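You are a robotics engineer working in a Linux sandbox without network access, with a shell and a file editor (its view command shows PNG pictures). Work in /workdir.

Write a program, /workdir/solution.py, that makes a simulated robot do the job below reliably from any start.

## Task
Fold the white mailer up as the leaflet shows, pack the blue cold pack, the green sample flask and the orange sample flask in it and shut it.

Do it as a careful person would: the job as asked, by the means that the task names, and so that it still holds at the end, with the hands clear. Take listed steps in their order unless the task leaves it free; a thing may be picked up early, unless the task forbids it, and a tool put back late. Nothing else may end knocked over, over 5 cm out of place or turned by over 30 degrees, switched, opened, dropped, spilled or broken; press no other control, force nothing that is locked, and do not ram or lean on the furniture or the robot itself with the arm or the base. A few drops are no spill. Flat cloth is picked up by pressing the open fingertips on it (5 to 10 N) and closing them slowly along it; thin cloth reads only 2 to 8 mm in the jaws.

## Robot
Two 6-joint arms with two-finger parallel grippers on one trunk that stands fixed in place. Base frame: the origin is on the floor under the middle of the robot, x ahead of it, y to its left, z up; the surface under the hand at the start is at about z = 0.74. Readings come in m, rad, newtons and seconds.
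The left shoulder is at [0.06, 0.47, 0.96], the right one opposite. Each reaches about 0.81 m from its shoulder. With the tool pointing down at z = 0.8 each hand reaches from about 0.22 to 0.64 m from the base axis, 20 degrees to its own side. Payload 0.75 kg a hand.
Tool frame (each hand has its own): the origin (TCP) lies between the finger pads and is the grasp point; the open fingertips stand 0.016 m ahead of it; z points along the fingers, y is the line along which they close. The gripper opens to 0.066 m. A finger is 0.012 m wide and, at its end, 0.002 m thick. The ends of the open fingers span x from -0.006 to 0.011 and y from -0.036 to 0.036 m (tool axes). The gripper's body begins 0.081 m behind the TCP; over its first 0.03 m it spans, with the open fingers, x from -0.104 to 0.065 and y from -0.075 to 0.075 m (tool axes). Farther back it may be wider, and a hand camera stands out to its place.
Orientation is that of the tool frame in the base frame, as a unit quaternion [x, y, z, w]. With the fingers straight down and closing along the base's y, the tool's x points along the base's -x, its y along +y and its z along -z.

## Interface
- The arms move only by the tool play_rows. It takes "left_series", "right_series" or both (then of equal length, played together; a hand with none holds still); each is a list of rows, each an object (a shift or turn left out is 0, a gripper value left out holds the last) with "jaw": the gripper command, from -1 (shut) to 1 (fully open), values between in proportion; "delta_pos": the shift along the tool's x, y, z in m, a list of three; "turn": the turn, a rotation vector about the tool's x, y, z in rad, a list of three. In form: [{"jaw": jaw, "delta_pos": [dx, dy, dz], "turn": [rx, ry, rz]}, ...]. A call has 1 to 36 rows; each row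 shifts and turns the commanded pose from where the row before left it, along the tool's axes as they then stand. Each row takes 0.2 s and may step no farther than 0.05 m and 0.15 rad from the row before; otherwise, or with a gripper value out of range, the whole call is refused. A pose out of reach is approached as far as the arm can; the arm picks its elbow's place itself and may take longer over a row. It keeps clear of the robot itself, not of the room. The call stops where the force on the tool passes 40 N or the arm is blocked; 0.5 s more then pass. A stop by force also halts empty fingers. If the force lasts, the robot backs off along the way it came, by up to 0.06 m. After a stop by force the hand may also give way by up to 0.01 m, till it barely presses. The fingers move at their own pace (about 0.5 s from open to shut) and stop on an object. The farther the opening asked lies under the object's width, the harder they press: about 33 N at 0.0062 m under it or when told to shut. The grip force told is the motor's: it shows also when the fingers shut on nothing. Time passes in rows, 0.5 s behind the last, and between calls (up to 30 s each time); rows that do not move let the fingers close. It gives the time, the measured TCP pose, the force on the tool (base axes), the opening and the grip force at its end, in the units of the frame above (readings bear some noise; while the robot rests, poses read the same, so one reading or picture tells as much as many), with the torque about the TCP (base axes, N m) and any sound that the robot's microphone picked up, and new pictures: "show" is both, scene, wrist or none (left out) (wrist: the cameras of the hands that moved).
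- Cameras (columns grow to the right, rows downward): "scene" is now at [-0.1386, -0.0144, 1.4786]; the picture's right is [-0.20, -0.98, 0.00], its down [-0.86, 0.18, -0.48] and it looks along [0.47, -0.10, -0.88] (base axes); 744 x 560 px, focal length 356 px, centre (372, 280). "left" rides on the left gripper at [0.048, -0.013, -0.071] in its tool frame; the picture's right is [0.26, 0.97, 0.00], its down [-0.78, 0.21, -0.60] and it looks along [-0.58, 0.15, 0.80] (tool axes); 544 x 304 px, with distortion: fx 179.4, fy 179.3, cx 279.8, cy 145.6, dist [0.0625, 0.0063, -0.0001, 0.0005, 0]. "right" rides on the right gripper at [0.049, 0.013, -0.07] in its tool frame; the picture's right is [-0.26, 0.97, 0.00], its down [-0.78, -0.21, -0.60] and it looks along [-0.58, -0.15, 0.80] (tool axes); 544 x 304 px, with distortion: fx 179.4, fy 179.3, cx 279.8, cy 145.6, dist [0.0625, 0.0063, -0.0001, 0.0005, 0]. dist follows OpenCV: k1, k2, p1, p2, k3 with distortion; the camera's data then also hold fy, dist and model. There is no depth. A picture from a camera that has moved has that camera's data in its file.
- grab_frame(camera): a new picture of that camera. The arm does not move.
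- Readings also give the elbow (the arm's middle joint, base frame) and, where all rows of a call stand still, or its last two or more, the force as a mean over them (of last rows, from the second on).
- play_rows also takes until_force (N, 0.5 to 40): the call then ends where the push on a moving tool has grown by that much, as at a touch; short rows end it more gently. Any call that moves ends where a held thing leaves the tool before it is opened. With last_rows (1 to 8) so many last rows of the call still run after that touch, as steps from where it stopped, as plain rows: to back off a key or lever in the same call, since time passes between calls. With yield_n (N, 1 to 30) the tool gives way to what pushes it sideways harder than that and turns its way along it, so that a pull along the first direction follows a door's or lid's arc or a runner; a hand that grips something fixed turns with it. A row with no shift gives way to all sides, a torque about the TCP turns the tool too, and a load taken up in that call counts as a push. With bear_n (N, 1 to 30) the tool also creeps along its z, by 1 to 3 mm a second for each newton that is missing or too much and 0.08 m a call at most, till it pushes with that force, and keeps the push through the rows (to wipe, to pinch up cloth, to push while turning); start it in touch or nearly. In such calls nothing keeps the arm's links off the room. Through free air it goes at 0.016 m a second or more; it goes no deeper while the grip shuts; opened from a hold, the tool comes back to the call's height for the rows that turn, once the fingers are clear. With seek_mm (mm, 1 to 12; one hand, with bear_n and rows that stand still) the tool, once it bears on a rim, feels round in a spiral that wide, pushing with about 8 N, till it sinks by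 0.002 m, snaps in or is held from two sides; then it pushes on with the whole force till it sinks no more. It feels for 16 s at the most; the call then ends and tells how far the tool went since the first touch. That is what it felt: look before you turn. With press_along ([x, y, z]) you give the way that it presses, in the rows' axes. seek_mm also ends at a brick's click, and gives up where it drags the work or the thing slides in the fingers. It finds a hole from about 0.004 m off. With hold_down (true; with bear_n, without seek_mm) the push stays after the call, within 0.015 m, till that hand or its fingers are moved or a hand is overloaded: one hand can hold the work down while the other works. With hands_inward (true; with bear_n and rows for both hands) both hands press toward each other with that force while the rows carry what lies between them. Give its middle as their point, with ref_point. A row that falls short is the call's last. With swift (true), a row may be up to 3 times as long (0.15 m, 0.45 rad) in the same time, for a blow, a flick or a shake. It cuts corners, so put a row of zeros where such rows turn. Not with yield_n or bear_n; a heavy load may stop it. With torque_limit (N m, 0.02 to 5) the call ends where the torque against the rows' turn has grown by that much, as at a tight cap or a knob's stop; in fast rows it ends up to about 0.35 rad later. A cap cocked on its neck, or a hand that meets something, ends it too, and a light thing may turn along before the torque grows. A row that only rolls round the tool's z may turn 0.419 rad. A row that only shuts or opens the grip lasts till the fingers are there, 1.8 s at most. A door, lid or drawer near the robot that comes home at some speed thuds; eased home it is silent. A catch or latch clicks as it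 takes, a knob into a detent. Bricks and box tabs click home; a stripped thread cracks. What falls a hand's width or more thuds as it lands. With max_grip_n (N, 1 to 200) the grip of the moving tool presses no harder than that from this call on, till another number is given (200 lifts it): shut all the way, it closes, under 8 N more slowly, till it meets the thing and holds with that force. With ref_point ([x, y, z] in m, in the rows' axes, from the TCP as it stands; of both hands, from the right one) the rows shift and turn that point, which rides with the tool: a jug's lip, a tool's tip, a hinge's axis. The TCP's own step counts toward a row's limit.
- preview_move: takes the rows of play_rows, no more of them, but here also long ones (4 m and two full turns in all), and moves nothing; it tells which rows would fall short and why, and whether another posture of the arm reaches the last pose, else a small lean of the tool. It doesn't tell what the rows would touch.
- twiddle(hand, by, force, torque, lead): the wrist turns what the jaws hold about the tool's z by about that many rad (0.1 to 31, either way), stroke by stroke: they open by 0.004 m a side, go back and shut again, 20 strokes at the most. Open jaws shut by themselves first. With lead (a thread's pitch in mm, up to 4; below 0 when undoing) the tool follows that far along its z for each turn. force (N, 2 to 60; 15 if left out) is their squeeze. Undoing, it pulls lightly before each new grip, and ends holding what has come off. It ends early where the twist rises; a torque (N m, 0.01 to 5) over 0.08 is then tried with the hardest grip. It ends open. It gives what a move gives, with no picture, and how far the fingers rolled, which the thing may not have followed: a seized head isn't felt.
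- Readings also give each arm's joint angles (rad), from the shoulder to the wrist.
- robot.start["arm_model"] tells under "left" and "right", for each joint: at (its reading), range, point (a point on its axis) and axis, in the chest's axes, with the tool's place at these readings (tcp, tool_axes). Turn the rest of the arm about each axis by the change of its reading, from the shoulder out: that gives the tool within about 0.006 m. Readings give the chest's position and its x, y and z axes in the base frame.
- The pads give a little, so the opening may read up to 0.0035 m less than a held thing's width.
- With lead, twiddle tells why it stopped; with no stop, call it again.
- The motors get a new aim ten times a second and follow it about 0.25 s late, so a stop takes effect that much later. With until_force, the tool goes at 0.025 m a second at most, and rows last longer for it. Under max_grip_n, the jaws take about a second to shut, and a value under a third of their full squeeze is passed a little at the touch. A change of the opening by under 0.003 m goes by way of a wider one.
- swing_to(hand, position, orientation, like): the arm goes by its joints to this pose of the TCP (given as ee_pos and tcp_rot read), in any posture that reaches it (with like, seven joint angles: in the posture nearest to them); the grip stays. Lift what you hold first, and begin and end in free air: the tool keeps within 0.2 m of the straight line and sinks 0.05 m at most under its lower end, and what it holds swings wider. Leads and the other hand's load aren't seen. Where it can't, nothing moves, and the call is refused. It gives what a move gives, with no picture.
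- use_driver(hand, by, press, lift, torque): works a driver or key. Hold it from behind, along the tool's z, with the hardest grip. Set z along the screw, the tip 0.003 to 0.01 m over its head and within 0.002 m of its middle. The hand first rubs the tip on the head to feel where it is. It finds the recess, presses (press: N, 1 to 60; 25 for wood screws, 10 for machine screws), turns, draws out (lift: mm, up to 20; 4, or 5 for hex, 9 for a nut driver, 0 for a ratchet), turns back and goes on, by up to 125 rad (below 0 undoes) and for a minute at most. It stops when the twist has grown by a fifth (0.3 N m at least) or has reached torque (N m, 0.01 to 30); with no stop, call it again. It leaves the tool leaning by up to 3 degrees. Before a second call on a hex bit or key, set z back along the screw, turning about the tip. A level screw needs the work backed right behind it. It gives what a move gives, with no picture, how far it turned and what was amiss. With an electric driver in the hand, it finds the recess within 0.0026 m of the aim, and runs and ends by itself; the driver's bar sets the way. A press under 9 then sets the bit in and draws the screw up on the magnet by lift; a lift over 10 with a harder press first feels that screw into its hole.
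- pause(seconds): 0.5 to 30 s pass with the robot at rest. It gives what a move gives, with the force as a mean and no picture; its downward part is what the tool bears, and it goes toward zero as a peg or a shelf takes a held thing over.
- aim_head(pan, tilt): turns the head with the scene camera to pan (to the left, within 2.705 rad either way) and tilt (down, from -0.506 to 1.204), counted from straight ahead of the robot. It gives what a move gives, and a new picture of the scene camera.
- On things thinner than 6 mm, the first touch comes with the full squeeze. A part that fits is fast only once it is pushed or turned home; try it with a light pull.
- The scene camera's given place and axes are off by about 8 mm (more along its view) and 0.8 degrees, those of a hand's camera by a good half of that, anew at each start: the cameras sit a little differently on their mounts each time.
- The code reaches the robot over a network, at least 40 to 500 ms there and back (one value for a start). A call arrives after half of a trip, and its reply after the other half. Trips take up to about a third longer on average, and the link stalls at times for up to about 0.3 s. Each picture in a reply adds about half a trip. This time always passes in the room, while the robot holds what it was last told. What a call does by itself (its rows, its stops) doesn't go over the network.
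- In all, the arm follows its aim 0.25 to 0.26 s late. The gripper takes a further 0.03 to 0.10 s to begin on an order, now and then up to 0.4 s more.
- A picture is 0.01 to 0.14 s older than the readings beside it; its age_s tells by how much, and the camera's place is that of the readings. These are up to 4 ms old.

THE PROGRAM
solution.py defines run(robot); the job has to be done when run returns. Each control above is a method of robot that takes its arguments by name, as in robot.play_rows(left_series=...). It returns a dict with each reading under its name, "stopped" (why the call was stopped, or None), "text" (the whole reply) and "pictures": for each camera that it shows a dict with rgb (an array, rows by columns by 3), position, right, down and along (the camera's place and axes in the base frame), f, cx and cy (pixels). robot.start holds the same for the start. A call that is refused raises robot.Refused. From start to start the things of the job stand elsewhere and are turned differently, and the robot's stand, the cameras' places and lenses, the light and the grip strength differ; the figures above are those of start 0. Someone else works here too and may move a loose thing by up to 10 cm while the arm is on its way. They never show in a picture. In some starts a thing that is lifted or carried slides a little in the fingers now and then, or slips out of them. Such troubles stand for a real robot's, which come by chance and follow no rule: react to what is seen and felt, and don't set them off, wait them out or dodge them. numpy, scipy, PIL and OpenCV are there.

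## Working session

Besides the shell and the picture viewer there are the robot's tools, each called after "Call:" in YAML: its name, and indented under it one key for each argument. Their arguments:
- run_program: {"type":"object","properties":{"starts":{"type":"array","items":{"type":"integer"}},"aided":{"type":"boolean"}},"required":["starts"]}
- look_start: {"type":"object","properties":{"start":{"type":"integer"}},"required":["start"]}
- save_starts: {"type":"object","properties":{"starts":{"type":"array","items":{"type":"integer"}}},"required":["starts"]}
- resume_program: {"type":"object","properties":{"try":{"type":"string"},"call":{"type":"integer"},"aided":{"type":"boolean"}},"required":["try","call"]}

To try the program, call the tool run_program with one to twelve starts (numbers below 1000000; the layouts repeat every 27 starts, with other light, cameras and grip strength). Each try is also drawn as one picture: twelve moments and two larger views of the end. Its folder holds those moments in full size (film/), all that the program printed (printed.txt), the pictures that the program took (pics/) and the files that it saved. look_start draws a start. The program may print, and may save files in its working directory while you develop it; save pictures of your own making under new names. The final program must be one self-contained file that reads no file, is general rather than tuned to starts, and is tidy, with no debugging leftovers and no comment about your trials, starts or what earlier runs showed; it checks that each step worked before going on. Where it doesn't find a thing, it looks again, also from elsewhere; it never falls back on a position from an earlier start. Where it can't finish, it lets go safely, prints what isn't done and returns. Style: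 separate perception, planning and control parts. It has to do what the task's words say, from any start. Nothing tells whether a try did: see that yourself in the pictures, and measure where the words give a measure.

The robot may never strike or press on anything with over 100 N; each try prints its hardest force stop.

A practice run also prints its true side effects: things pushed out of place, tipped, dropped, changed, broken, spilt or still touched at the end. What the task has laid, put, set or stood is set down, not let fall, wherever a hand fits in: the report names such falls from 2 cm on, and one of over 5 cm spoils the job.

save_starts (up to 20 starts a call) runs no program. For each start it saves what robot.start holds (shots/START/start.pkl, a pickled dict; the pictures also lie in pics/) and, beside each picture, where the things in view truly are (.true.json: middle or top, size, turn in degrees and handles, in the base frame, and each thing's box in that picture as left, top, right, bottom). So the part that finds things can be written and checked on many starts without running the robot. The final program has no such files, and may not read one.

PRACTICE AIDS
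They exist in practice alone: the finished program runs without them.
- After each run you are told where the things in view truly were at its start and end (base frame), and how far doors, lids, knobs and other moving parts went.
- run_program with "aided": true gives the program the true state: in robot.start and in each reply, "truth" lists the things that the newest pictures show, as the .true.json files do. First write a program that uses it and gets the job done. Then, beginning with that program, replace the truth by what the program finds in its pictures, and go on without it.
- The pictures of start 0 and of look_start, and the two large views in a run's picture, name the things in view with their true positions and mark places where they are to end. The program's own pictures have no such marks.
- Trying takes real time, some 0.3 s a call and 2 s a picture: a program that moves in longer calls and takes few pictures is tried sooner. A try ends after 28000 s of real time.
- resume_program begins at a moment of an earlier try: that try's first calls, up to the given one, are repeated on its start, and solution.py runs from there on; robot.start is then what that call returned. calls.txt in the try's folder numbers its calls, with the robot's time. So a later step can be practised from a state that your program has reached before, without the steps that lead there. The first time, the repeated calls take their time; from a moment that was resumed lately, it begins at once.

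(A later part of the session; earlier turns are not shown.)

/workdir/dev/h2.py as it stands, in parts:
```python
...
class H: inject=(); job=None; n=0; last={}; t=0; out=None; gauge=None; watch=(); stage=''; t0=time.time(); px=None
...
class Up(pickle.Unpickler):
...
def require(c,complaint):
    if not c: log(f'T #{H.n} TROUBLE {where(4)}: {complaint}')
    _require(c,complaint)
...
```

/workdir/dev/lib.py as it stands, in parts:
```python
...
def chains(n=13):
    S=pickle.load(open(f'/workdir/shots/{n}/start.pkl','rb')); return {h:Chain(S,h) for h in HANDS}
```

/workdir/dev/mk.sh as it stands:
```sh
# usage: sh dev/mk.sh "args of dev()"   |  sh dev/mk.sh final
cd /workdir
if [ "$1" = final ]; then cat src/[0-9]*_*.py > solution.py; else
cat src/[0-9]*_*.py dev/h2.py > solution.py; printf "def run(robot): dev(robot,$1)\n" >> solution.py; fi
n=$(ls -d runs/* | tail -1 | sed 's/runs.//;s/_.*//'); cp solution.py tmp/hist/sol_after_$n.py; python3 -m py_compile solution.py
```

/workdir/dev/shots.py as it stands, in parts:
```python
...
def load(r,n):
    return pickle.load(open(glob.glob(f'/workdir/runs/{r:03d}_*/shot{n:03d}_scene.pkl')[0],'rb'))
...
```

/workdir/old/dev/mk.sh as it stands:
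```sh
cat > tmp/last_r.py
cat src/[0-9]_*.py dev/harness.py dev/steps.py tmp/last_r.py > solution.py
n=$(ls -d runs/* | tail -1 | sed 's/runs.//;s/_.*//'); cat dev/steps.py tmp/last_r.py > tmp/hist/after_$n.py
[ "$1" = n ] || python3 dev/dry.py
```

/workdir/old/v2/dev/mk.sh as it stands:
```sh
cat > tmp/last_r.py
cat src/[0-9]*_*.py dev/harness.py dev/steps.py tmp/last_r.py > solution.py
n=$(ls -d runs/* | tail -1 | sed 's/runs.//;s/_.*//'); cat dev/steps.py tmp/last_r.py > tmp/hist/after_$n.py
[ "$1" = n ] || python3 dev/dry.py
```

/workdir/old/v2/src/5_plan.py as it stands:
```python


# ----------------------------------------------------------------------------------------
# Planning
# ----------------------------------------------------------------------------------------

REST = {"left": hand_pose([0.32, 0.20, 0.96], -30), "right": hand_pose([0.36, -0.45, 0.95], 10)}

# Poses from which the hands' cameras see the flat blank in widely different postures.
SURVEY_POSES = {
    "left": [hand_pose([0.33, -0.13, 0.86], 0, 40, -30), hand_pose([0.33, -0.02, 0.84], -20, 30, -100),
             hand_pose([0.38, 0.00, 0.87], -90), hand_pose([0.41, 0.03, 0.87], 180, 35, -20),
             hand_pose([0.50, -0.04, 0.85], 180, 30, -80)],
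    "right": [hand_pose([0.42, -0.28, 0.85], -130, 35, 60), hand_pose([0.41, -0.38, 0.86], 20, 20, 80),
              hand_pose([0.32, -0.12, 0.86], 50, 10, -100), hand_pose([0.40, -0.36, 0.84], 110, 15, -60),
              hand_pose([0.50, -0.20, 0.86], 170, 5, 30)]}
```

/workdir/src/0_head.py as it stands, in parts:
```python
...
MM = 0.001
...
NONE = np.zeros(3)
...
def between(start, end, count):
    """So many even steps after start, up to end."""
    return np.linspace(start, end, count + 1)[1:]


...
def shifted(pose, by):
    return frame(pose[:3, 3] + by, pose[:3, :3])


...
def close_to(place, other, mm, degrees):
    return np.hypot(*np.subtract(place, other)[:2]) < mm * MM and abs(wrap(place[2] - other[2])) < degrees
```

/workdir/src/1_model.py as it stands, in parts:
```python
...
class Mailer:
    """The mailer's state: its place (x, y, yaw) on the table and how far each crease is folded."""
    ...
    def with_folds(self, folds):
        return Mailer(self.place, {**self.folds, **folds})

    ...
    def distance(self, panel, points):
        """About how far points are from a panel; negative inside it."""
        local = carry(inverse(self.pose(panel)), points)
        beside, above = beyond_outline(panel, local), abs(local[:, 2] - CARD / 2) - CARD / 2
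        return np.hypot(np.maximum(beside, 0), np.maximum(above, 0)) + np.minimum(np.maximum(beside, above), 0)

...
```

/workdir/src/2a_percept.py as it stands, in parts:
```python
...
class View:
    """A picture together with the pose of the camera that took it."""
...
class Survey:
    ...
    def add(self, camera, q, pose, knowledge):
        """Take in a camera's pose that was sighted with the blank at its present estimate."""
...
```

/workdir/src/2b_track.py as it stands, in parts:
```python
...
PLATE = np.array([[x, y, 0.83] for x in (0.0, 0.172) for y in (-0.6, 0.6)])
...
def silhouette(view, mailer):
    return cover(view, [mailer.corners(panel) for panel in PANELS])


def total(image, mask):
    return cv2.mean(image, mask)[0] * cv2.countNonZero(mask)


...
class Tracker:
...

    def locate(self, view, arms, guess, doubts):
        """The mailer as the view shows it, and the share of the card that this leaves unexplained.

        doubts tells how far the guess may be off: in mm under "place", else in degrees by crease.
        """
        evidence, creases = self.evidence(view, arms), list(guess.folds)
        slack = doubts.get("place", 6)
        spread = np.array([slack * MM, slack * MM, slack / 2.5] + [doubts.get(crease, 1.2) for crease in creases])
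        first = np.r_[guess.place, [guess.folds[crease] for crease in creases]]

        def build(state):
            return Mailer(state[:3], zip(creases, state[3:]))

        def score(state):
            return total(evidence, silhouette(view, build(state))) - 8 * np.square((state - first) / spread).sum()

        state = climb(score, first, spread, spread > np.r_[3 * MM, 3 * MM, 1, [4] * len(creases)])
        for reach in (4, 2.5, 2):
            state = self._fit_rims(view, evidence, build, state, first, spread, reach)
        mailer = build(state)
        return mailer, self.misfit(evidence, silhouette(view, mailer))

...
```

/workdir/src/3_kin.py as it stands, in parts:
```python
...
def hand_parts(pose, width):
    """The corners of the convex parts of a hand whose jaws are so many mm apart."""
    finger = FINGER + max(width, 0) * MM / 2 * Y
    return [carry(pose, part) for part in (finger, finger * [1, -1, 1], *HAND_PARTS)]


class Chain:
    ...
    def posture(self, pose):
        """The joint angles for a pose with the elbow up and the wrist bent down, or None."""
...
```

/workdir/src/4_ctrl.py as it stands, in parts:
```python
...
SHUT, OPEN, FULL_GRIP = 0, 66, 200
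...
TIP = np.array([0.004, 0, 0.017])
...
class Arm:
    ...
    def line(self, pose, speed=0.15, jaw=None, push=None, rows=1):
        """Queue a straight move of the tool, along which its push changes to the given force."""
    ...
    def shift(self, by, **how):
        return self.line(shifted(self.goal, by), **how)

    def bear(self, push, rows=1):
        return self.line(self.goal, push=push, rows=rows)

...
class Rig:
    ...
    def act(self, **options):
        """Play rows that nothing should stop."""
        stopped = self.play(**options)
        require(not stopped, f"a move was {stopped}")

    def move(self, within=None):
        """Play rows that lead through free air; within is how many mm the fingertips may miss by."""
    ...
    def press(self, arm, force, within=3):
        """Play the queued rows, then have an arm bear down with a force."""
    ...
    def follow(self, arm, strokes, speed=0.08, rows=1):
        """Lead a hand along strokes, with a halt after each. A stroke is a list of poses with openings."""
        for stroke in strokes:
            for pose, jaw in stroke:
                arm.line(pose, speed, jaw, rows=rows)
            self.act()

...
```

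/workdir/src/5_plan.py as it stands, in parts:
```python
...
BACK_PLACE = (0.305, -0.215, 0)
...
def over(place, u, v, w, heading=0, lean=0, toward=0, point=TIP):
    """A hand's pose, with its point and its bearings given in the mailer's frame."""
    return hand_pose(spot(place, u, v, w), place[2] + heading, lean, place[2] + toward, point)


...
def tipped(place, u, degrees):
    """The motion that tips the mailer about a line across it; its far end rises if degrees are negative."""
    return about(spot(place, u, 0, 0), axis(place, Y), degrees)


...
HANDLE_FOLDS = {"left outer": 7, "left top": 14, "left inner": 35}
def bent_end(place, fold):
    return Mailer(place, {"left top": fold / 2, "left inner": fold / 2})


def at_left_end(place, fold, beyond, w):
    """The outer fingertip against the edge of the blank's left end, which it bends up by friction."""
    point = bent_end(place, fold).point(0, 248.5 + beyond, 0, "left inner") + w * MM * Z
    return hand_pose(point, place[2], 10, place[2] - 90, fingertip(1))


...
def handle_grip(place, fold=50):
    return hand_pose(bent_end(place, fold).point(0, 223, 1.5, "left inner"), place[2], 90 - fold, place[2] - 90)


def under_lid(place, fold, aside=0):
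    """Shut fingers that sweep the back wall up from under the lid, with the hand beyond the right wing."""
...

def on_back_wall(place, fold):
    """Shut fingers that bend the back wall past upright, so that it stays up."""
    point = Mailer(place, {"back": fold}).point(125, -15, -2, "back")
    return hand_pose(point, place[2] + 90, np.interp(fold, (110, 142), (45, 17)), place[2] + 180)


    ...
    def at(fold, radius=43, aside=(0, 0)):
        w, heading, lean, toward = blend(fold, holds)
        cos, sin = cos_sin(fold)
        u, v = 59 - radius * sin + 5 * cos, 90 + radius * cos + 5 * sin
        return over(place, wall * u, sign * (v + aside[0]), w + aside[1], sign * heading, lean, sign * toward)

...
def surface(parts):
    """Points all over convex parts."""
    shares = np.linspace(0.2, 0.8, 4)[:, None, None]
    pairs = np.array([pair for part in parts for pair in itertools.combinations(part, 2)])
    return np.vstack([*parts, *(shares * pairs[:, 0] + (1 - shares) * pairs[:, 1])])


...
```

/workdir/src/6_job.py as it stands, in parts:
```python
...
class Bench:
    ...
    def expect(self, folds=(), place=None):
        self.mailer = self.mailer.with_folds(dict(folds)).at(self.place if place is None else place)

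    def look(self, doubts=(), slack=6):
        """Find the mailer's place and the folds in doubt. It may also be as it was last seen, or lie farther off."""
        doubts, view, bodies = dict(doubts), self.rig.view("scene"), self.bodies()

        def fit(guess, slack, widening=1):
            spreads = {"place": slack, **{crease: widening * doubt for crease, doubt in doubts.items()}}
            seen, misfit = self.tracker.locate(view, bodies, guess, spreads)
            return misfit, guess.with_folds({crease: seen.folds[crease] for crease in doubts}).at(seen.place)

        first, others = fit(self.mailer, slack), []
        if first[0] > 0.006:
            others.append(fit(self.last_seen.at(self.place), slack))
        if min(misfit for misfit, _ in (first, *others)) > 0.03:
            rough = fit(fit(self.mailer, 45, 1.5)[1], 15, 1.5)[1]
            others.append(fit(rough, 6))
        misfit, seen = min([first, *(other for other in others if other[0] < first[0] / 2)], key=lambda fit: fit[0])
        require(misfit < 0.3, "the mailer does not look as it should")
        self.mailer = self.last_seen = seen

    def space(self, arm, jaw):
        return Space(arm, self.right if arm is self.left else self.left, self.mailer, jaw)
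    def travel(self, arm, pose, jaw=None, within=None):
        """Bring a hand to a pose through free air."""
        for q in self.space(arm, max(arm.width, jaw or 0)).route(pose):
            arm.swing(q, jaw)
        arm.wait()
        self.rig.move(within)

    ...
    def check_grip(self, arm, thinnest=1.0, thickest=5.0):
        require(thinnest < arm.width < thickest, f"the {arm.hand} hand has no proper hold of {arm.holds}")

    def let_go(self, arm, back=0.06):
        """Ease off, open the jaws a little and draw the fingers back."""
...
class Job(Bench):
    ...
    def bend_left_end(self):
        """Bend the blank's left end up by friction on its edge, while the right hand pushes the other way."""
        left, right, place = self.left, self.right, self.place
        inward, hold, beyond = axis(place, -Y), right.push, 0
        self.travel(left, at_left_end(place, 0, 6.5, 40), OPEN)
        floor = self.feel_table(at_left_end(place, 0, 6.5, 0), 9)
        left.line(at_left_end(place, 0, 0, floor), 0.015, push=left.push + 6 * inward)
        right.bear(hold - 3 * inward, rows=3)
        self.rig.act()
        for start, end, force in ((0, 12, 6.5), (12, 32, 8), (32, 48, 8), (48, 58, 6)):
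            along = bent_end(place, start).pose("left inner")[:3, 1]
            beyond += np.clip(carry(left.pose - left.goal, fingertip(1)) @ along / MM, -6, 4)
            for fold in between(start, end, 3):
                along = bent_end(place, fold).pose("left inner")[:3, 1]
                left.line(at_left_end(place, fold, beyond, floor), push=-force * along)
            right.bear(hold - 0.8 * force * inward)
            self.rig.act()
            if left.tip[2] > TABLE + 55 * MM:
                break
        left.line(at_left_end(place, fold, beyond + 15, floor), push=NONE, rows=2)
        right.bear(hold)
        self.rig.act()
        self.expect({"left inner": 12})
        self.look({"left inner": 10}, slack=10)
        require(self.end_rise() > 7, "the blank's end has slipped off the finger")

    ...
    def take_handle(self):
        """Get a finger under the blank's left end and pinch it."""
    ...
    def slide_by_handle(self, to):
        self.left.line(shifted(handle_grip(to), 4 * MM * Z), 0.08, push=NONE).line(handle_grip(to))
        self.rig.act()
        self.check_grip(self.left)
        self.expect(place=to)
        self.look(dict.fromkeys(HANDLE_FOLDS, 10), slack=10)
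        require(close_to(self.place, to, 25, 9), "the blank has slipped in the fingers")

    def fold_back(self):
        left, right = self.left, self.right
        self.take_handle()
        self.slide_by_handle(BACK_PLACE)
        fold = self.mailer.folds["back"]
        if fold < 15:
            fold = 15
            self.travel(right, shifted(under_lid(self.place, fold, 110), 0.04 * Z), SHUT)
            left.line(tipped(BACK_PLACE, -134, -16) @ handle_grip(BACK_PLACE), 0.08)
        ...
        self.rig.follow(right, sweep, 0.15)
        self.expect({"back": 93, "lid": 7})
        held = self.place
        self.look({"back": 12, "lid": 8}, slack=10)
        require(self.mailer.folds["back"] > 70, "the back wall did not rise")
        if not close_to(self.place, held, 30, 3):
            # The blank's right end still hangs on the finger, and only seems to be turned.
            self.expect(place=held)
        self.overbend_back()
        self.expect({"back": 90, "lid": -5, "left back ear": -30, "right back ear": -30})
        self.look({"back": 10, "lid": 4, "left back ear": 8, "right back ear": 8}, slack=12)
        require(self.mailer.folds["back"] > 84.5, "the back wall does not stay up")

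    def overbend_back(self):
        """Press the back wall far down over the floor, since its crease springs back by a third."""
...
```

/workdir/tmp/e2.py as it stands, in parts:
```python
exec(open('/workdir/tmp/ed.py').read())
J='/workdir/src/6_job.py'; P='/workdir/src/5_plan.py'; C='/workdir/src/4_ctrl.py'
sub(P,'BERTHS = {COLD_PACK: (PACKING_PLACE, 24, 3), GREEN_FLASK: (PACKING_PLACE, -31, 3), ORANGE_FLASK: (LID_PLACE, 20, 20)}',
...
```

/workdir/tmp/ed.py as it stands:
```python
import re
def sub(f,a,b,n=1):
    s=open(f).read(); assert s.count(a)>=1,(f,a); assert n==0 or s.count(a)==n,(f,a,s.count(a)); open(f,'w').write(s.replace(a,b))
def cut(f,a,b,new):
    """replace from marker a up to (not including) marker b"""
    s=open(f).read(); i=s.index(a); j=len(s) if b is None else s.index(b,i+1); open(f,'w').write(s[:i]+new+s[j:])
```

```bash
cd /workdir; cat dev/lib.py dev/dry.py; sed -n 1,168p src/1_model.py
```

```text
import sys,os,pickle,glob,json,numpy as np
exec(compile(''.join(open(f).read() for f in sorted(glob.glob('/workdir/src/[0-9]*_*.py'))),'all','exec'),globals())
np.set_printoptions(precision=2,suppress=True,linewidth=200)
def chains(n=13):
    S=pickle.load(open(f'/workdir/shots/{n}/start.pkl','rb')); return {h:Chain(S,h) for h in HANDS}
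"""kinematic dry run of the whole job with perception stubbed out: python3 dev/dry.py [start]"""
import sys,os,traceback,pickle,glob,json,numpy as np
D='/workdir/tmp/dry'+''.join(sys.argv[1:2]); os.makedirs(D,exist_ok=True); os.chdir(D)
exec(compile(''.join(open(f).read() for f in sorted(glob.glob('/workdir/src/[0-9]*_*.py')))+open('/workdir/dev/h2.py').read(),'all','exec'),globals())
N=int(sys.argv[1]) if len(sys.argv)>1 else 13
S=pickle.load(open(f'/workdir/shots/{N}/start.pkl','rb')); TR={}
for f in glob.glob(f'/workdir/shots/{N}/pics/*.true.json'):
    j=json.load(open(f)); TR.update({t['name']:t for t in (j if isinstance(j,list) else next(v for v in j.values() if isinstance(v,list)))})
IT={i:next((np.r_[t['centre'][:2],t['yaw']] for n,t in TR.items() if n in i.name),np.array(d)) for i,d in zip(ITEMS,([.38,.09,0],[.53,0,30],[.5,-.44,60]))}
LOW=[]
class Fake:
    class Refused(Exception): pass
    start=S; t=0; w={'left':.066,'right':.066}
    def reply(s):
        r={'time_s':s.t,'stopped':None,'text':'click '*('lock_wall' in where(9))}
        for h,a in H.job.arms.items():
            P=a.chain.read_pose(a.goal_q); q=np.zeros(7); q[[0,1,3,4,5,6]]=a.goal_q
            r.update({h+'_ee_pos':P[:3,3],h+'_tcp_rot':Rotation.from_matrix(P[:3,:3]).as_quat(),h+'_joint angles':q,h+'_ft_force':-a.push,h+'_grip_width':s.w[h]})
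        return r
    def play_rows(s,**k):
        for h in HANDS:
            for r in k.get(h+'_series',[]):
                if 'jaw' in r: s.w[h]=(r['jaw']+1)*.033
        s.t+=.2*len(k.get('left_series') or k['right_series'])+.7; return s.reply()
    def pause(s,seconds): return s.reply()
    def grab_frame(s,camera): return {'pictures':{},'text':''}
_step=Arm._step
def step(a,q,jaw=None):
    lim=min((q-a.chain.limits[:,0]).min(),(a.chain.limits[:,1]-q).min())
    if abs(q[4])<.24 or lim<.06: log('X singular/limit',a.hand,where(),q.round(2).tolist())
    p=surface(hand_parts(a.chain.true_pose(q),a.width)); LOW.append((where(9),p[p[:,2]<TABLE+.026]))
    _step(a,q,jaw)
Arm._step=step
def survey(j): j.rest(j.left,j.right); j.mailer=Mailer(tplace({'truth':list(TR.values())})); j.tracker=1
Job.survey=survey; Bench.look=lambda j,*a,**k: None; Bench.check_grip=lambda *a: None
Rig.view=lambda *a: None; Bench.find=lambda j,i: IT[i]; shows_in_box=lambda *a: True; Bench.palettes=None
def spot_item(v,p,i): return IT[i]
_drag=Space.drag
def sdrag(s,a,b):
    H.poses=r=_drag(s,a,b); return r or None
Space.drag=sdrag
_conf=Bench.confirm
def conf(j,arm,item,place,pose):
    j.palettes=dict.fromkeys(HANDS); r=_conf(j,arm,item,place,pose)
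    if where(1)=='drag': IT[item]=np.r_[carry(H.poses[1],TIP)[:2],place[2]]; log('I drag',item,arm.hand,pl(place),pl(IT[item]))
    return r
Bench.confirm=conf
_bb=Job.bring_blank
def bb(j): _bb(j); j.expect(place=BACK_PLACE)
Job.bring_blank=bb
checkpoint=lambda *a: None
dev(Fake(),stop=int(sys.argv[2]) if len(sys.argv)>2 else None,tries=1); pickle.dump(LOW,open('low.pkl','wb'))
os.system("grep -E '^[A-Z]|^  [A-Z] ' log.txt | uniq -w 45 | cut -c1-170")


# ----------------------------------------------------------------------------------------
# The mailer's model
# ----------------------------------------------------------------------------------------

CARD = 3 * MM

# The left half of the flat blank's outline as (u, v) in mm; None marks a slit between panels.
HALF_OUTLINE = [
    (316.5, 0), (316.5, 58), (314, 68), (308, 74), (299, 76.5), (249, 77.5), (249, 82), (241, 82),
    (220, 146.5), (185, 146.5), (172, 141), (160, 132), (150, 121), (143, 110), (138, 97), (136, 82), None,
    (131, 90), (131, 121), (117, 144.5), (66, 144.5), None,
    (60, 150), (60, 168), (56.5, 170), (56, 175), (53, 248.5),
    (-53, 248.5), (-56, 175), (-56.5, 170), (-60, 168), (-60, 150), None,
    (-66, 144.5), (-117, 144.5), (-131, 121), (-131, 90), (-134, 90), (-134, 15)]


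def flat_polygon():
    half = np.array([corner for corner in HALF_OUTLINE if corner]) * MM
    return np.vstack([half, half[::-1] * [1, -1]])


def flat_edges(spacing=4):
    """Points along the flat blank's upper rim, with the rim's outward normals."""
    points, normals = [], []
    for start, end in zip(HALF_OUTLINE, HALF_OUTLINE[1:]):
        if start is None or end is None or np.hypot(*np.subtract(end, start)) < 6:
            continue
        along = np.subtract(end, start)
        count = int(max(1, np.hypot(*along) // spacing))
        for share in (np.arange(count) + 0.5) / count:
            u, v = start + share * along
            for side in (1, -1):
                points.append([u * MM, side * v * MM, CARD - 0.2 * MM])
                normals.append(unit([along[1], -side * along[0], 0]))
    return np.array(points), np.array(normals)


def mirrored(corners):
    return corners + [(u, -v) for u, v in corners[::-1]]


def lay_out_panels():
    """Each panel's parent, its outline in the flat blank, and the way it extends from its crease.

    An outline begins and ends on the panel's crease. Parents come before their children.
    """
    panels = {"floor": (None, mirrored([(-59, 93), (59, 93)]), None),
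              "front": ("floor", mirrored([(-59, 90), (-134, 90)]), -X),
              "back": ("floor", mirrored([(59, 90), (134, 90)]), X),
              "lid": ("back", mirrored([(134, 82), (249, 82)]), X),
              "flap": ("lid", mirrored([(249, 77.5), (299, 76.5), (308, 74), (314, 68), (316.5, 58)]), X)}
    ear = [(62, 90), (62, 141), (66, 144.5), (117, 144.5), (131, 121), (131, 90)]
    wing = [(136, 82), (138, 97), (143, 110), (150, 121), (160, 132), (172, 141), (185, 146.5), (220, 146.5), (241, 82)]
    for side, sign in SIDES.items():
        for name, parent, outline in (
                ("front ear", "front", [(-u, v) for u, v in ear]), ("back ear", "back", ear), ("wing", "lid", wing),
                ("outer", "floor", [(-60, 93), (-60, 168), (60, 168), (60, 93)]),
                ("top", side + " outer", [(-56.5, 168), (-56, 175), (56, 175), (56.5, 168)]),
                ("inner", side + " top", [(-56, 175), (-53, 248.5), (53, 248.5), (56, 175)])):
            panels[f"{side} {name}"] = (parent, [(u, sign * v) for u, v in outline], sign * Y)
    return {name: (parent, np.array(outline) * MM, way) for name, (parent, outline, way) in panels.items()}


SIDES = {"left": 1, "right": -1}
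PANELS = lay_out_panels()


def outward_normals(outline):
    normals = unit(np.roll(outline, -1, 0) - outline)[:, ::-1] * [1, -1]
    return normals * np.sign(((outline - outline.mean(0)) * normals).sum(1))[:, None]


NORMALS = {panel: outward_normals(outline) for panel, (_, outline, _) in PANELS.items()}


def beyond_outline(panel, points):
    """How far points of the flat blank lie outside a panel's outline."""
    return (points[:, :2] @ NORMALS[panel].T - (PANELS[panel][1] * NORMALS[panel]).sum(1)).max(1)


def rim_points(panel, spacing=6 * MM):
    """Points along a panel's outline in the flat blank, with the outline's outward normals."""
    outline, points, normals = PANELS[panel][1], [], []
    for start, end, normal in zip(outline, np.roll(outline, -1, 0), NORMALS[panel]):
        count = int(np.linalg.norm(end - start) // spacing)
        points += [[*(start + (i + 0.5) / count * (end - start)), CARD / 2] for i in range(count)]
        normals += [[*normal, 0]] * count
    return np.array(points), np.array(normals)


RIMS = {panel: rim_points(panel) for panel in PANELS}


class Mailer:
    """The mailer's state: its place (x, y, yaw) on the table and how far each crease is folded."""

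    def __init__(self, place, folds=()):
        self.place = np.array(place, float)
        self.folds = {**dict.fromkeys(list(PANELS)[1:], 0.0), **dict(folds)}
        self._poses = {"floor": on_table(self.place)}

    def with_folds(self, folds):
        return Mailer(self.place, {**self.folds, **folds})

    def at(self, place):
        return Mailer(place, self.folds)

    def pose(self, panel="floor"):
        """The pose that carries a panel's points from the flat blank to where they are."""
        if panel not in self._poses:
            parent, outline, way = PANELS[panel]
            crease = about(np.r_[outline[0], CARD / 2], np.array([way[1], -way[0], 0]), self.folds[panel])
            self._poses[panel] = self.pose(parent) @ crease
        return self._poses[panel]

    def corners(self, panel):
        outline = PANELS[panel][1]
        return carry(self.pose(panel), np.c_[outline, np.full(len(outline), CARD / 2)])

    def point(self, u, v, w=0, panel="floor"):
        """Where a point of a panel is, given in mm in the flat blank."""
        return carry(self.pose(panel), np.array([u, v, w]) * MM)

    def distance(self, panel, points):
        """About how far points are from a panel; negative inside it."""
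        local = carry(inverse(self.pose(panel)), points)
        beside, above = beyond_outline(panel, local), abs(local[:, 2] - CARD / 2) - CARD / 2
        return np.hypot(np.maximum(beside, 0), np.maximum(above, 0)) + np.minimum(np.maximum(beside, above), 0)

    def first_hits(self, eye, points):
        """Per point, how far along the ray from the eye to it a panel is first met: 1 is at the point."""
        nearest = np.full(len(points), np.inf)
        for panel in PANELS:
            to_panel = inverse(self.pose(panel))
            start = carry(to_panel, eye)
            rays = carry(to_panel, points) - start
            share = (CARD / 2 - start[2]) / (rays[:, 2] + 1e-12)
            hit = (share > 0) & (beyond_outline(panel, start + share[:, None] * rays) < 0)
            nearest = np.where(hit, np.minimum(nearest, share), nearest)
        return nearest


class Item:
    """A flat thing to pack: its sizes in mm, its hue and the least share of it that shows that hue.

    A place (x, y, yaw) of it gives its middle and the way of its length, toward the cap.
    """

    def __init__(self, name, length, width, height, cap, hue, least_colour):
        self.name, self.hue, self.least_colour = name, hue, least_colour
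        self.length, self.width, self.height, self.cap = length * MM, width * MM, height * MM, cap * MM

    def __str__(self):
        return self.name

    def bodies(self, place, base=0.0):
        end = self.length / 2
        blocks = [(-end, end - self.cap, self.width / 2), (end - self.cap, end, self.cap / 2)]
        return [carry(on_table(place), [[x, y, base + z] for x in (start, stop) for y in (-side, side)
                                        for z in (2 * MM, self.height - MM)]) for start, stop, side in blocks if side]


COLD_PACK = Item("the blue cold pack", 90, 55, 17, 0, (-0.86, 0.50), 0.6)
GREEN_FLASK = Item("the green sample flask", 82, 45, 18, 16, (-0.74, -0.67), 0.1)
ORANGE_FLASK = Item("the orange sample flask", 82, 45, 18, 16, (0.68, -0.73), 0.1)
ITEMS = (COLD_PACK, GREEN_FLASK, ORANGE_FLASK)
```

```bash
cd /workdir; cat > tmp/t1.py <<'E'
exec(open('/workdir/dev/lib.py').read())
C=chains(); c=C['left']; P=BACK_PLACE
class A: pass
for u,v,head,lean,tow in [(0,45,-75,36,-75),(-10,45,-75,36,-75),(-10,40,-80,42,-80),(-10,50,-90,40,-90),(-15,55,-72,38,-72),(-10,30,-72,44,-72)]:
    out=[]
    for dp in [(0,0,0),(.015,-.015,0),(-.015,.015,0)]:
      for w in (3,60):
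        pose=over(np.add(P,dp),u,v,w,head,lean,tow,TIP-4*MM*X); q=c.posture(pose)
        out.append(None if q is None else (round(float(q[2]),2),round(float(q[4]),2)))
    pose=over(P,u,v,3,head,lean,tow,TIP-4*MM*X); pts=surface(hand_parts(pose,66))
    rooms=[]
    for B in (75,85,95):
        m=Mailer(P,{'back':B,'lid':6,'left inner':22,'left top':3})
        rooms.append({p:round(m.distance(p,pts).min()*1e3) for p in ('back','lid','left back ear','left wing','left inner')})
    print(u,v,head,lean,out,'plate',round(np.maximum(pts[:,0]-PLATE[-1,0],pts[:,2]-PLATE[-1,2]).min()*1e3)); print('   ',rooms[1],rooms[2])
E
python3 tmp/t1.py; cat src/3_kin.py | sed -n 1,99p
```

```text
0 45 -75 36 [(0.98, 0.48), (0.99, 0.58), None, (0.8, 0.68), (1.13, 0.4), (1.14, 0.5)] plate 38
    {'back': 9, 'lid': 10, 'left back ear': 6, 'left wing': 0, 'left inner': 41} {'back': -1, 'lid': 0, 'left back ear': -1, 'left wing': 0, 'left inner': 41}
-10 45 -75 36 [(1.01, 0.47), (1.02, 0.56), (0.83, 0.56), (0.84, 0.65), (1.16, 0.39), (1.17, 0.49)] plate 28
    {'back': 16, 'lid': 18, 'left back ear': 15, 'left wing': 10, 'left inner': 41} {'back': 7, 'lid': 7, 'left back ear': 3, 'left wing': -1, 'left inner': 41}
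-10 40 -80 42 [(1.08, 0.33), (1.1, 0.42), (0.92, 0.42), (0.94, 0.5), (1.22, 0.26), (1.24, 0.35)] plate 33
    {'back': 11, 'lid': 15, 'left back ear': 10, 'left wing': 7, 'left inner': 35} {'back': 5, 'lid': 6, 'left back ear': -1, 'left wing': 2, 'left inner': 35}
-10 50 -90 40 [(1.05, 0.48), (1.07, 0.56), (0.88, 0.56), (0.9, 0.64), (1.2, 0.41), (1.22, 0.49)] plate 48
    {'back': 7, 'lid': 8, 'left back ear': -1, 'left wing': -1, 'left inner': 33} {'back': 0, 'lid': -1, 'left back ear': 1, 'left wing': -1, 'left inner': 33}
-15 55 -72 38 [(1.14, 0.35), (1.15, 0.45), (0.99, 0.43), (1.01, 0.52), (1.27, 0.28), (1.28, 0.38)] plate 19
    {'back': 26, 'lid': 28, 'left back ear': 23, 'left wing': 19, 'left inner': 32} {'back': 14, 'lid': 16, 'left back ear': 12, 'left wing': 4, 'left inner': 32}
-10 30 -72 44 [(1.07, 0.25), (1.1, 0.34), (0.91, 0.34), (0.94, 0.42), (1.21, 0.18), (1.23, 0.27)] plate 21
    {'back': 18, 'lid': 22, 'left back ear': 19, 'left wing': 17, 'left inner': 39} {'back': 8, 'lid': 13, 'left back ear': 7, 'left wing': 2, 'left inner': 39}


# ----------------------------------------------------------------------------------------
# Kinematics
# ----------------------------------------------------------------------------------------

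def block(xs, ys, depths):
    """The corners of a block in the tool's frame, given in mm and by depth behind the fingertips."""
    return np.array([[x, y, 17 - depth] for x in xs for y in ys for depth in depths]) * MM


FINGER = np.vstack([block((-1, 9), (0, 2.4), [0]), block((-27, 27), (0, 28), [64, 89])])
HAND_PARTS = [block((-23, 23), (-75, 75), (89, 117)), block((40, 63), (-25, 25), (87, 107)),
              block((-120, -23), (-25, 25), (107, 152)), block((-32, 32), (-32, 32), (117, 240))]


def hand_parts(pose, width):
    """The corners of the convex parts of a hand whose jaws are so many mm apart."""
    finger = FINGER + max(width, 0) * MM / 2 * Y
    return [carry(pose, part) for part in (finger, finger * [1, -1, 1], *HAND_PARTS)]


class Chain:
    """One arm's joints, and how far its hand truly lies from where the motors read it."""

    JOINTS = [0, 1, 3, 4, 5, 6]
    # Spread of the errors: joint zeros, shoulder shift, tool shift and tool turn.
    ERROR_SPREAD = np.r_[0.03, 0.01, 0.01, 0.05, 0.035, 0.04, [0.003] * 3, [0.0012] * 3, 0.004, 0.004, 0.01]

    def __init__(self, start, hand):
        model, chest = start["arm_model"][hand], np.array(start["chest position"])
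        self.zero = np.array(model["at"])[self.JOINTS]
        self.limits = np.array(model["range"])[self.JOINTS]
        self.points = np.array(model["point"])[self.JOINTS] + chest
        self.axes = unit(np.array(model["axis"])[self.JOINTS])
        axes = Rotation.from_matrix(np.array(model["tool_axes"]).T).as_matrix()
        self.tool = frame(model["tcp"] + chest, axes)
        self.shoulder = self.points[1]
        self.error = np.zeros(len(self.ERROR_SPREAD))

    def links(self, q):
        """The read pose of the tool at joint angles q, its Jacobian and the joints' places."""
        rotation, shift = np.eye(3), np.zeros(3)
        axes, points = np.empty((6, 3)), np.empty((6, 3))
        for i in range(6):
            axes[i], points[i] = rotation @ self.axes[i], rotation @ self.points[i] + shift
            rotation = rotation @ from_rotvec(self.axes[i] * (q[i] - self.zero[i]))
            shift = points[i] - rotation @ self.points[i]
        pose = frame(shift, rotation) @ self.tool
        return pose, np.vstack([np.cross(axes, pose[:3, 3] - points).T, axes.T]), points

    def read_pose(self, q):
        return self.links(q)[0]

    def true_pose(self, q, error=None):
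        error = self.error if error is None else error
        return shifted(self.read_pose(q + error[:6]), error[6:9]) @ frame(error[9:12], from_rotvec(error[12:]))

    def parts(self, q, width):
        """The corners of convex bodies that cover the arm and its hand."""
        pose, points = self.true_pose(q), self.links(q + self.error[:6])[2]
        bones = [points[1], points[2], points[4], carry(pose, [0, 0, -0.16])]
        girth = 0.05 * np.vstack([np.eye(3), -np.eye(3), unit(block((-1, 1), (-1, 1), (16, 18)))])
        return hand_parts(pose, width) + [np.vstack([a + girth, b + girth]) for a, b in zip(bones, bones[1:])]

    def _solve(self, pose, q, offset):
        weights = np.array([1, 1, 1, 0.2, 0.2, 0.2])
        for _ in range(40):
            now, jacobian, _ = self.links(q + offset)
            miss = gap(now, pose) * weights
            if np.linalg.norm(miss) < 5e-5:
                break
            jacobian = jacobian * weights[:, None]
            step = jacobian.T @ np.linalg.solve(jacobian @ jacobian.T + 2e-5 * np.eye(6), miss)
            q = np.clip(q + step * min(1, 0.4 / abs(step).max()), self.limits[:, 0], self.limits[:, 1])
        return q, np.linalg.norm(miss)

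    def read_joints(self, pose, near):
        """The joint angles at which the motors read this pose."""
        return self._solve(pose, near, 0)[0]

    def joints(self, pose, near):
        """The joint angles that truly put the tool at this pose, and by how much they miss it."""
        error = self.error
        flange = shifted(pose @ inverse(frame(error[9:12], from_rotvec(error[12:]))), -error[6:9])
        return self._solve(flange, near, error[:6])

    def posture(self, pose):
        """The joint angles for a pose with the elbow up and the wrist bent down, or None."""
        reach = pose[:3, 3] - 0.2 * pose[:3, 2] - self.shoulder
        heading = np.arctan2(reach[1], reach[0])
        guess = np.array([heading * self.axes[0][2], 0.4, 1.3, 0, 1.4, 0])
        rest = self.read_pose(guess)[:3, :3]
        roll = rest.T @ pose[:3, :3]
        sense = self.axes[5] @ self.tool[:3, 2]
        guess[5] = np.clip(sense * np.arctan2(roll[1, 0] - roll[0, 1], roll[0, 0] + roll[1, 1]), -2.9, 2.9)
        q, miss = self.joints(pose, guess)
        roomy = min((q - self.limits[:, 0]).min(), (self.limits[:, 1] - q).min()) > 0.08
        return q if miss < 0.001 and roomy and q[2] > 0.25 and q[4] > 0.15 else None
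```

```bash
cd /workdir; cat > tmp/e1.py <<'E'
exec(open('/workdir/tmp/ed.py').read())
J='/workdir/src/6_job.py'; P='/workdir/src/5_plan.py'; T='/workdir/src/2b_track.py'
s=open(J).read()
a=s.index('    def fold_back(self):'); b=s.index('        self.overbend_back()\n')
s=s[:a]+'''    def crease_back(self):
        """Tip the blank to get a finger under the lid, and bend the back crease with the floor pressed down."""
        left, right = self.left, self.right
        self.take_handle()
        self.slide_by_handle(BACK_PLACE)
        self.travel(right, shifted(under_lid(self.place, 15, 110), 0.04 * Z), SHUT)
        left.line(tipped(BACK_PLACE, -134, -16) @ handle_grip(BACK_PLACE), 0.08)
        self.rig.act()
        self.check_grip(left, 1, 9)
        right.line(under_lid(self.place, 15, 60)).line(under_lid(self.place, 15))
        self.rig.move()
        left.line(tipped(BACK_PLACE, -134, -5) @ handle_grip(BACK_PLACE), 0.06)
        self.rig.act()
        self.let_go(left, 0.045)
        self.expect({"left outer": 0, "left top": 3, "left inner": 22, "back": 12})
        self.travel(left, on_floor(self.place, 55), OPEN)
        self.rig.press(left.line(on_floor(self.place, 3), 0.05).bear(-8 * Z, rows=2), 17)
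        self.loose = [*HANDLE_FOLDS, "back", "lid"]
        self.look({"back": 6, "left inner": 12}, slack=10)
        self.expect({"back": 40})
        self.rig.follow(right, lid_sweep(self.place, 15, 80) + lid_sweep(self.place, 80, 32, 1), 0.15)
        right.line(under_lid(self.place, 32, 90))
        left.bear(NONE).shift(0.05 * Z + 0.03 * Y)
        self.rig.act()
        self.look({"back": 10, "lid": 4}, slack=10)
        require(self.mailer.folds["back"] > 25, "the back crease has not been bent")

    def fold_back(self):
        left, right = self.left, self.right
        if self.mailer.folds["back"] < 25:
            self.crease_back()
        self.take_handle()
        self.loose = [*HANDLE_FOLDS, "back", "lid"]
        self.slide_by_handle(BACK_PLACE)
        fold = min(self.mailer.folds["back"] - 10, 85)
        self.travel(right, under_lid(self.place, fold, 90), SHUT)
        right.line(under_lid(self.place, fold))
        self.rig.move()
        left.line(handle_grip(BACK_PLACE), 0.08, push=-5 * Z)
        self.rig.act()
        self.rig.follow(right, lid_sweep(self.place, fold, 100), 0.15)
        self.expect({"back": 93, "lid": 7})
        held = self.mailer
        self.look({"back": 12, "lid": 8}, slack=10)
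        if not close_to(self.place, held.place, 30, 3):
            # The blank's right end hangs on the finger, and only seems to be turned.
            self.mailer = held
'''+s[b:]
open(J,'w').write(s)
sub(P,'''def on_back_wall(place, fold):''','''def lid_sweep(place, first, last, strokes=3):
    return [[(under_lid(place, fold), SHUT) for fold in between(start, end, 18 // strokes)]
            for start, end in itertools.pairwise(np.linspace(first, last, strokes + 1))]


def on_floor(place, w):
    """Both open fingertips of the left hand on the floor, with the hand clear of the rising back wall."""
    return over(place, -12, 50, w, -75, 38, -75, TIP - 4 * MM * X)


def on_back_wall(place, fold):''')
sub(J,'''        for start, end, force in ((0, 12, 6.5), (12, 32, 8), (32, 48, 8), (48, 58, 6)):
''','''        for start, end, force, lift in ((0, 12, 6.5, 1.5), (12, 32, 5.5, 3), (32, 48, 3, 3), (48, 58, 1, 2)):
''')
sub(J,'''                along = bent_end(place, fold).pose("left inner")[:3, 1]
                left.line(at_left_end(place, fold, beyond, floor), push=-force * along)
            right.bear(hold - 0.8 * force * inward)
''','''                push = bent_end(place, fold).pose("left inner")[:3, :3] @ [0, -force, lift]
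                left.line(at_left_end(place, fold, beyond, floor), push=push)
            right.bear(hold - 5.5 * inward)
''')
sub(J,'''            others.append(fit(rough, 6))
''','''            others.append(fit(rough, 6))
        if min(misfit for misfit, _ in (first, *others)) > 0.045:
            sprung = self.mailer.with_folds({crease: self.mailer.folds[crease] / 2 for crease in doubts})
            roughs = self.tracker.search(view, bodies, (self.mailer, sprung))
            others += [fit(fit(rough, 15, 1.5)[1], 6) for rough in roughs]
''')
sub(J,'misfit < 0.3,','misfit < 0.2,')
sub(T,'''    def locate(self, view''','''    def search(self, view, arms, guesses):
        """The few places on the table, with one of the guesses at each, that cover the card best."""
        evidence = self.evidence(view, arms)
        places = itertools.product(np.arange(0.16, 0.46, 0.035), np.arange(-0.38, 0.03, 0.035), range(-60, 61, 15))
        mailers = [guess.at(place) for place, guess in itertools.product(places, guesses)]
        return sorted(mailers, key=lambda mailer: -total(evidence, silhouette(view, mailer)))[:4]

    def locate(self, view''')
E
python3 tmp/e1.py; ls runs/110_start28 | head -30; ls dev
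```

```text
calls.txt
ck028.pkl
ck047.pkl
ck079.pkl
film
film.png
key028.pkl
key047.pkl
key079.pkl
log.txt
pics
printed.txt
shot003_scene.pkl
shot004_scene.pkl
shot006_left.pkl
shot008_left.pkl
shot010_left.pkl
shot012_left.pkl
shot014_left.pkl
shot017_right.pkl
shot019_right.pkl
shot021_right.pkl
shot023_right.pkl
shot025_right.pkl
shot027_scene.pkl
shot029_scene.pkl
shot031_left.pkl
shot037_scene.pkl
shot038_scene.pkl
shot039_scene.pkl
design.py
dry.py
exp_lib.py
fingfit.py
flatfit.py
h2.py
harness.py
hd.sh
items.py
kin.py
l.sh
layouts.pkl
lib.py
lib0.py
mis.py
mk.sh
mont.py
off.py
pan.py
seg.sh
sheet.py
shots.py
steps.py
w.sh
```

```bash
cd /workdir; cat > dev/relook.py <<'E'
"""python3 dev/relook.py run ck shot  : offline look() on a saved shot, from the guess stored in the shot"""
import sys,os,pickle,glob,numpy as np
exec(compile(''.join(open(f).read() for f in sorted(glob.glob('/workdir/src/[0-9]*_*.py')))+open('/workdir/dev/h2.py').read(),'all','exec'),globals())
def relook(run,shot,doubts,slack=15,guess=None):
    R=f'/workdir/runs/{run}/'; ck=Up(open(sorted(glob.glob(R+'ck*.pkl'))[0],'rb')).load(); job=ck['job']; H.gauge=ck['gauge']; H.out=sys.stdout
    S=pickle.load(open(R+f'shot{shot:03d}_scene.pkl','rb')); H.last={'truth':S['truth']}; H.n=shot
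    for h,a in job.arms.items(): a.q=S['arms'][h][2]; a.width=S['arms'][h][1]/MM
    job.mailer=job.last_seen=Mailer(*S['mailer']) if guess is None else guess(Mailer(*S['mailer'])); job.rig.view=lambda c: View(S['pic'],S['pose'])
    t=time.time()
    try: job.look(doubts,slack)
    except Trouble as e: print('trouble',e)
    print('  took',round(time.time()-t,1)); return job
if __name__=='__main__':
    D=dict.fromkeys([*HANDLE_FOLDS,'back','lid'],20)
    for s in (94,108): relook('110_start28',s,D)
    for s in (118,): relook('110_start36',s,D)
E
python3 dev/relook.py 2>&1 | cut -c1-260; timeout 500 python3 dev/dry.py 6 5 2>&1 | tail -12 | cut -c1-200
```

```text
L #94 t0  (205 -190 -28.7) err (1 -1 0.0) Lo=-1/nan Lt=6/1 Li=22/27 B=51/48 lid=-2/1 mis 0.128 0.128 0.184 0.187 0.194 0.0 0.0 0.0 0.0 0.0 0.0 0.0 0.0 |
  took 24.1
L #108 t0  (206 -202 -30.5) err (1 -1 -0.7) Lo=-1/nan Lt=9/nan Li=18/27 B=48/47 lid=1/0 mis 0.133 0.133 0.122 0.117 0.113 0.0 0.0 0.0 0.0 0.0 0.0 0.0 0.0 |
  took 24.3
L #118 t0  (364 -193 -0.2) err (3 -1 0.7) Lo=3/nan Lt=15/1 Li=28/40 B=22/nan lid=-26/nan mis 0.047 0.047 0.047 0.047 0.047 0.047 0.047 0.047 0.047 0.047 0.047 0.047 0.047 | RBe=80 Ro=39 Rw=10
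  took 24.0
S ck#0 t0 real 1 step 0: find the flat mailer
S ck#2 t4 real 1 step 1: make room for the folding
I drag the blue cold pack left (353 103 -2.0) (415 115 -2.0)
I drag the orange sample flask right (414 -417 -76.0) (470 -460 -76.0)
S ck#14 t22 real 3 step 2: take hold of the blank
S ck#38 t56 real 4 step 3: fold up the back wall
X singular/limit left fold_back>crease_back [1.02, 0.51, 1.9, 1.39, 0.22, -0.36]
S ck#79 t127 real 7 step 4: fold up the front wall
S END ck#92 t150 real 9 -
```

```bash
cd /workdir; sed -i 's/silhouette(view, mailer)))\[:4\]/silhouette(view, mailer)))[:3]/' src/2b_track.py; sh dev/mk.sh "stop=5,watch=('fold_back',)"
```

```text
(no output)
```

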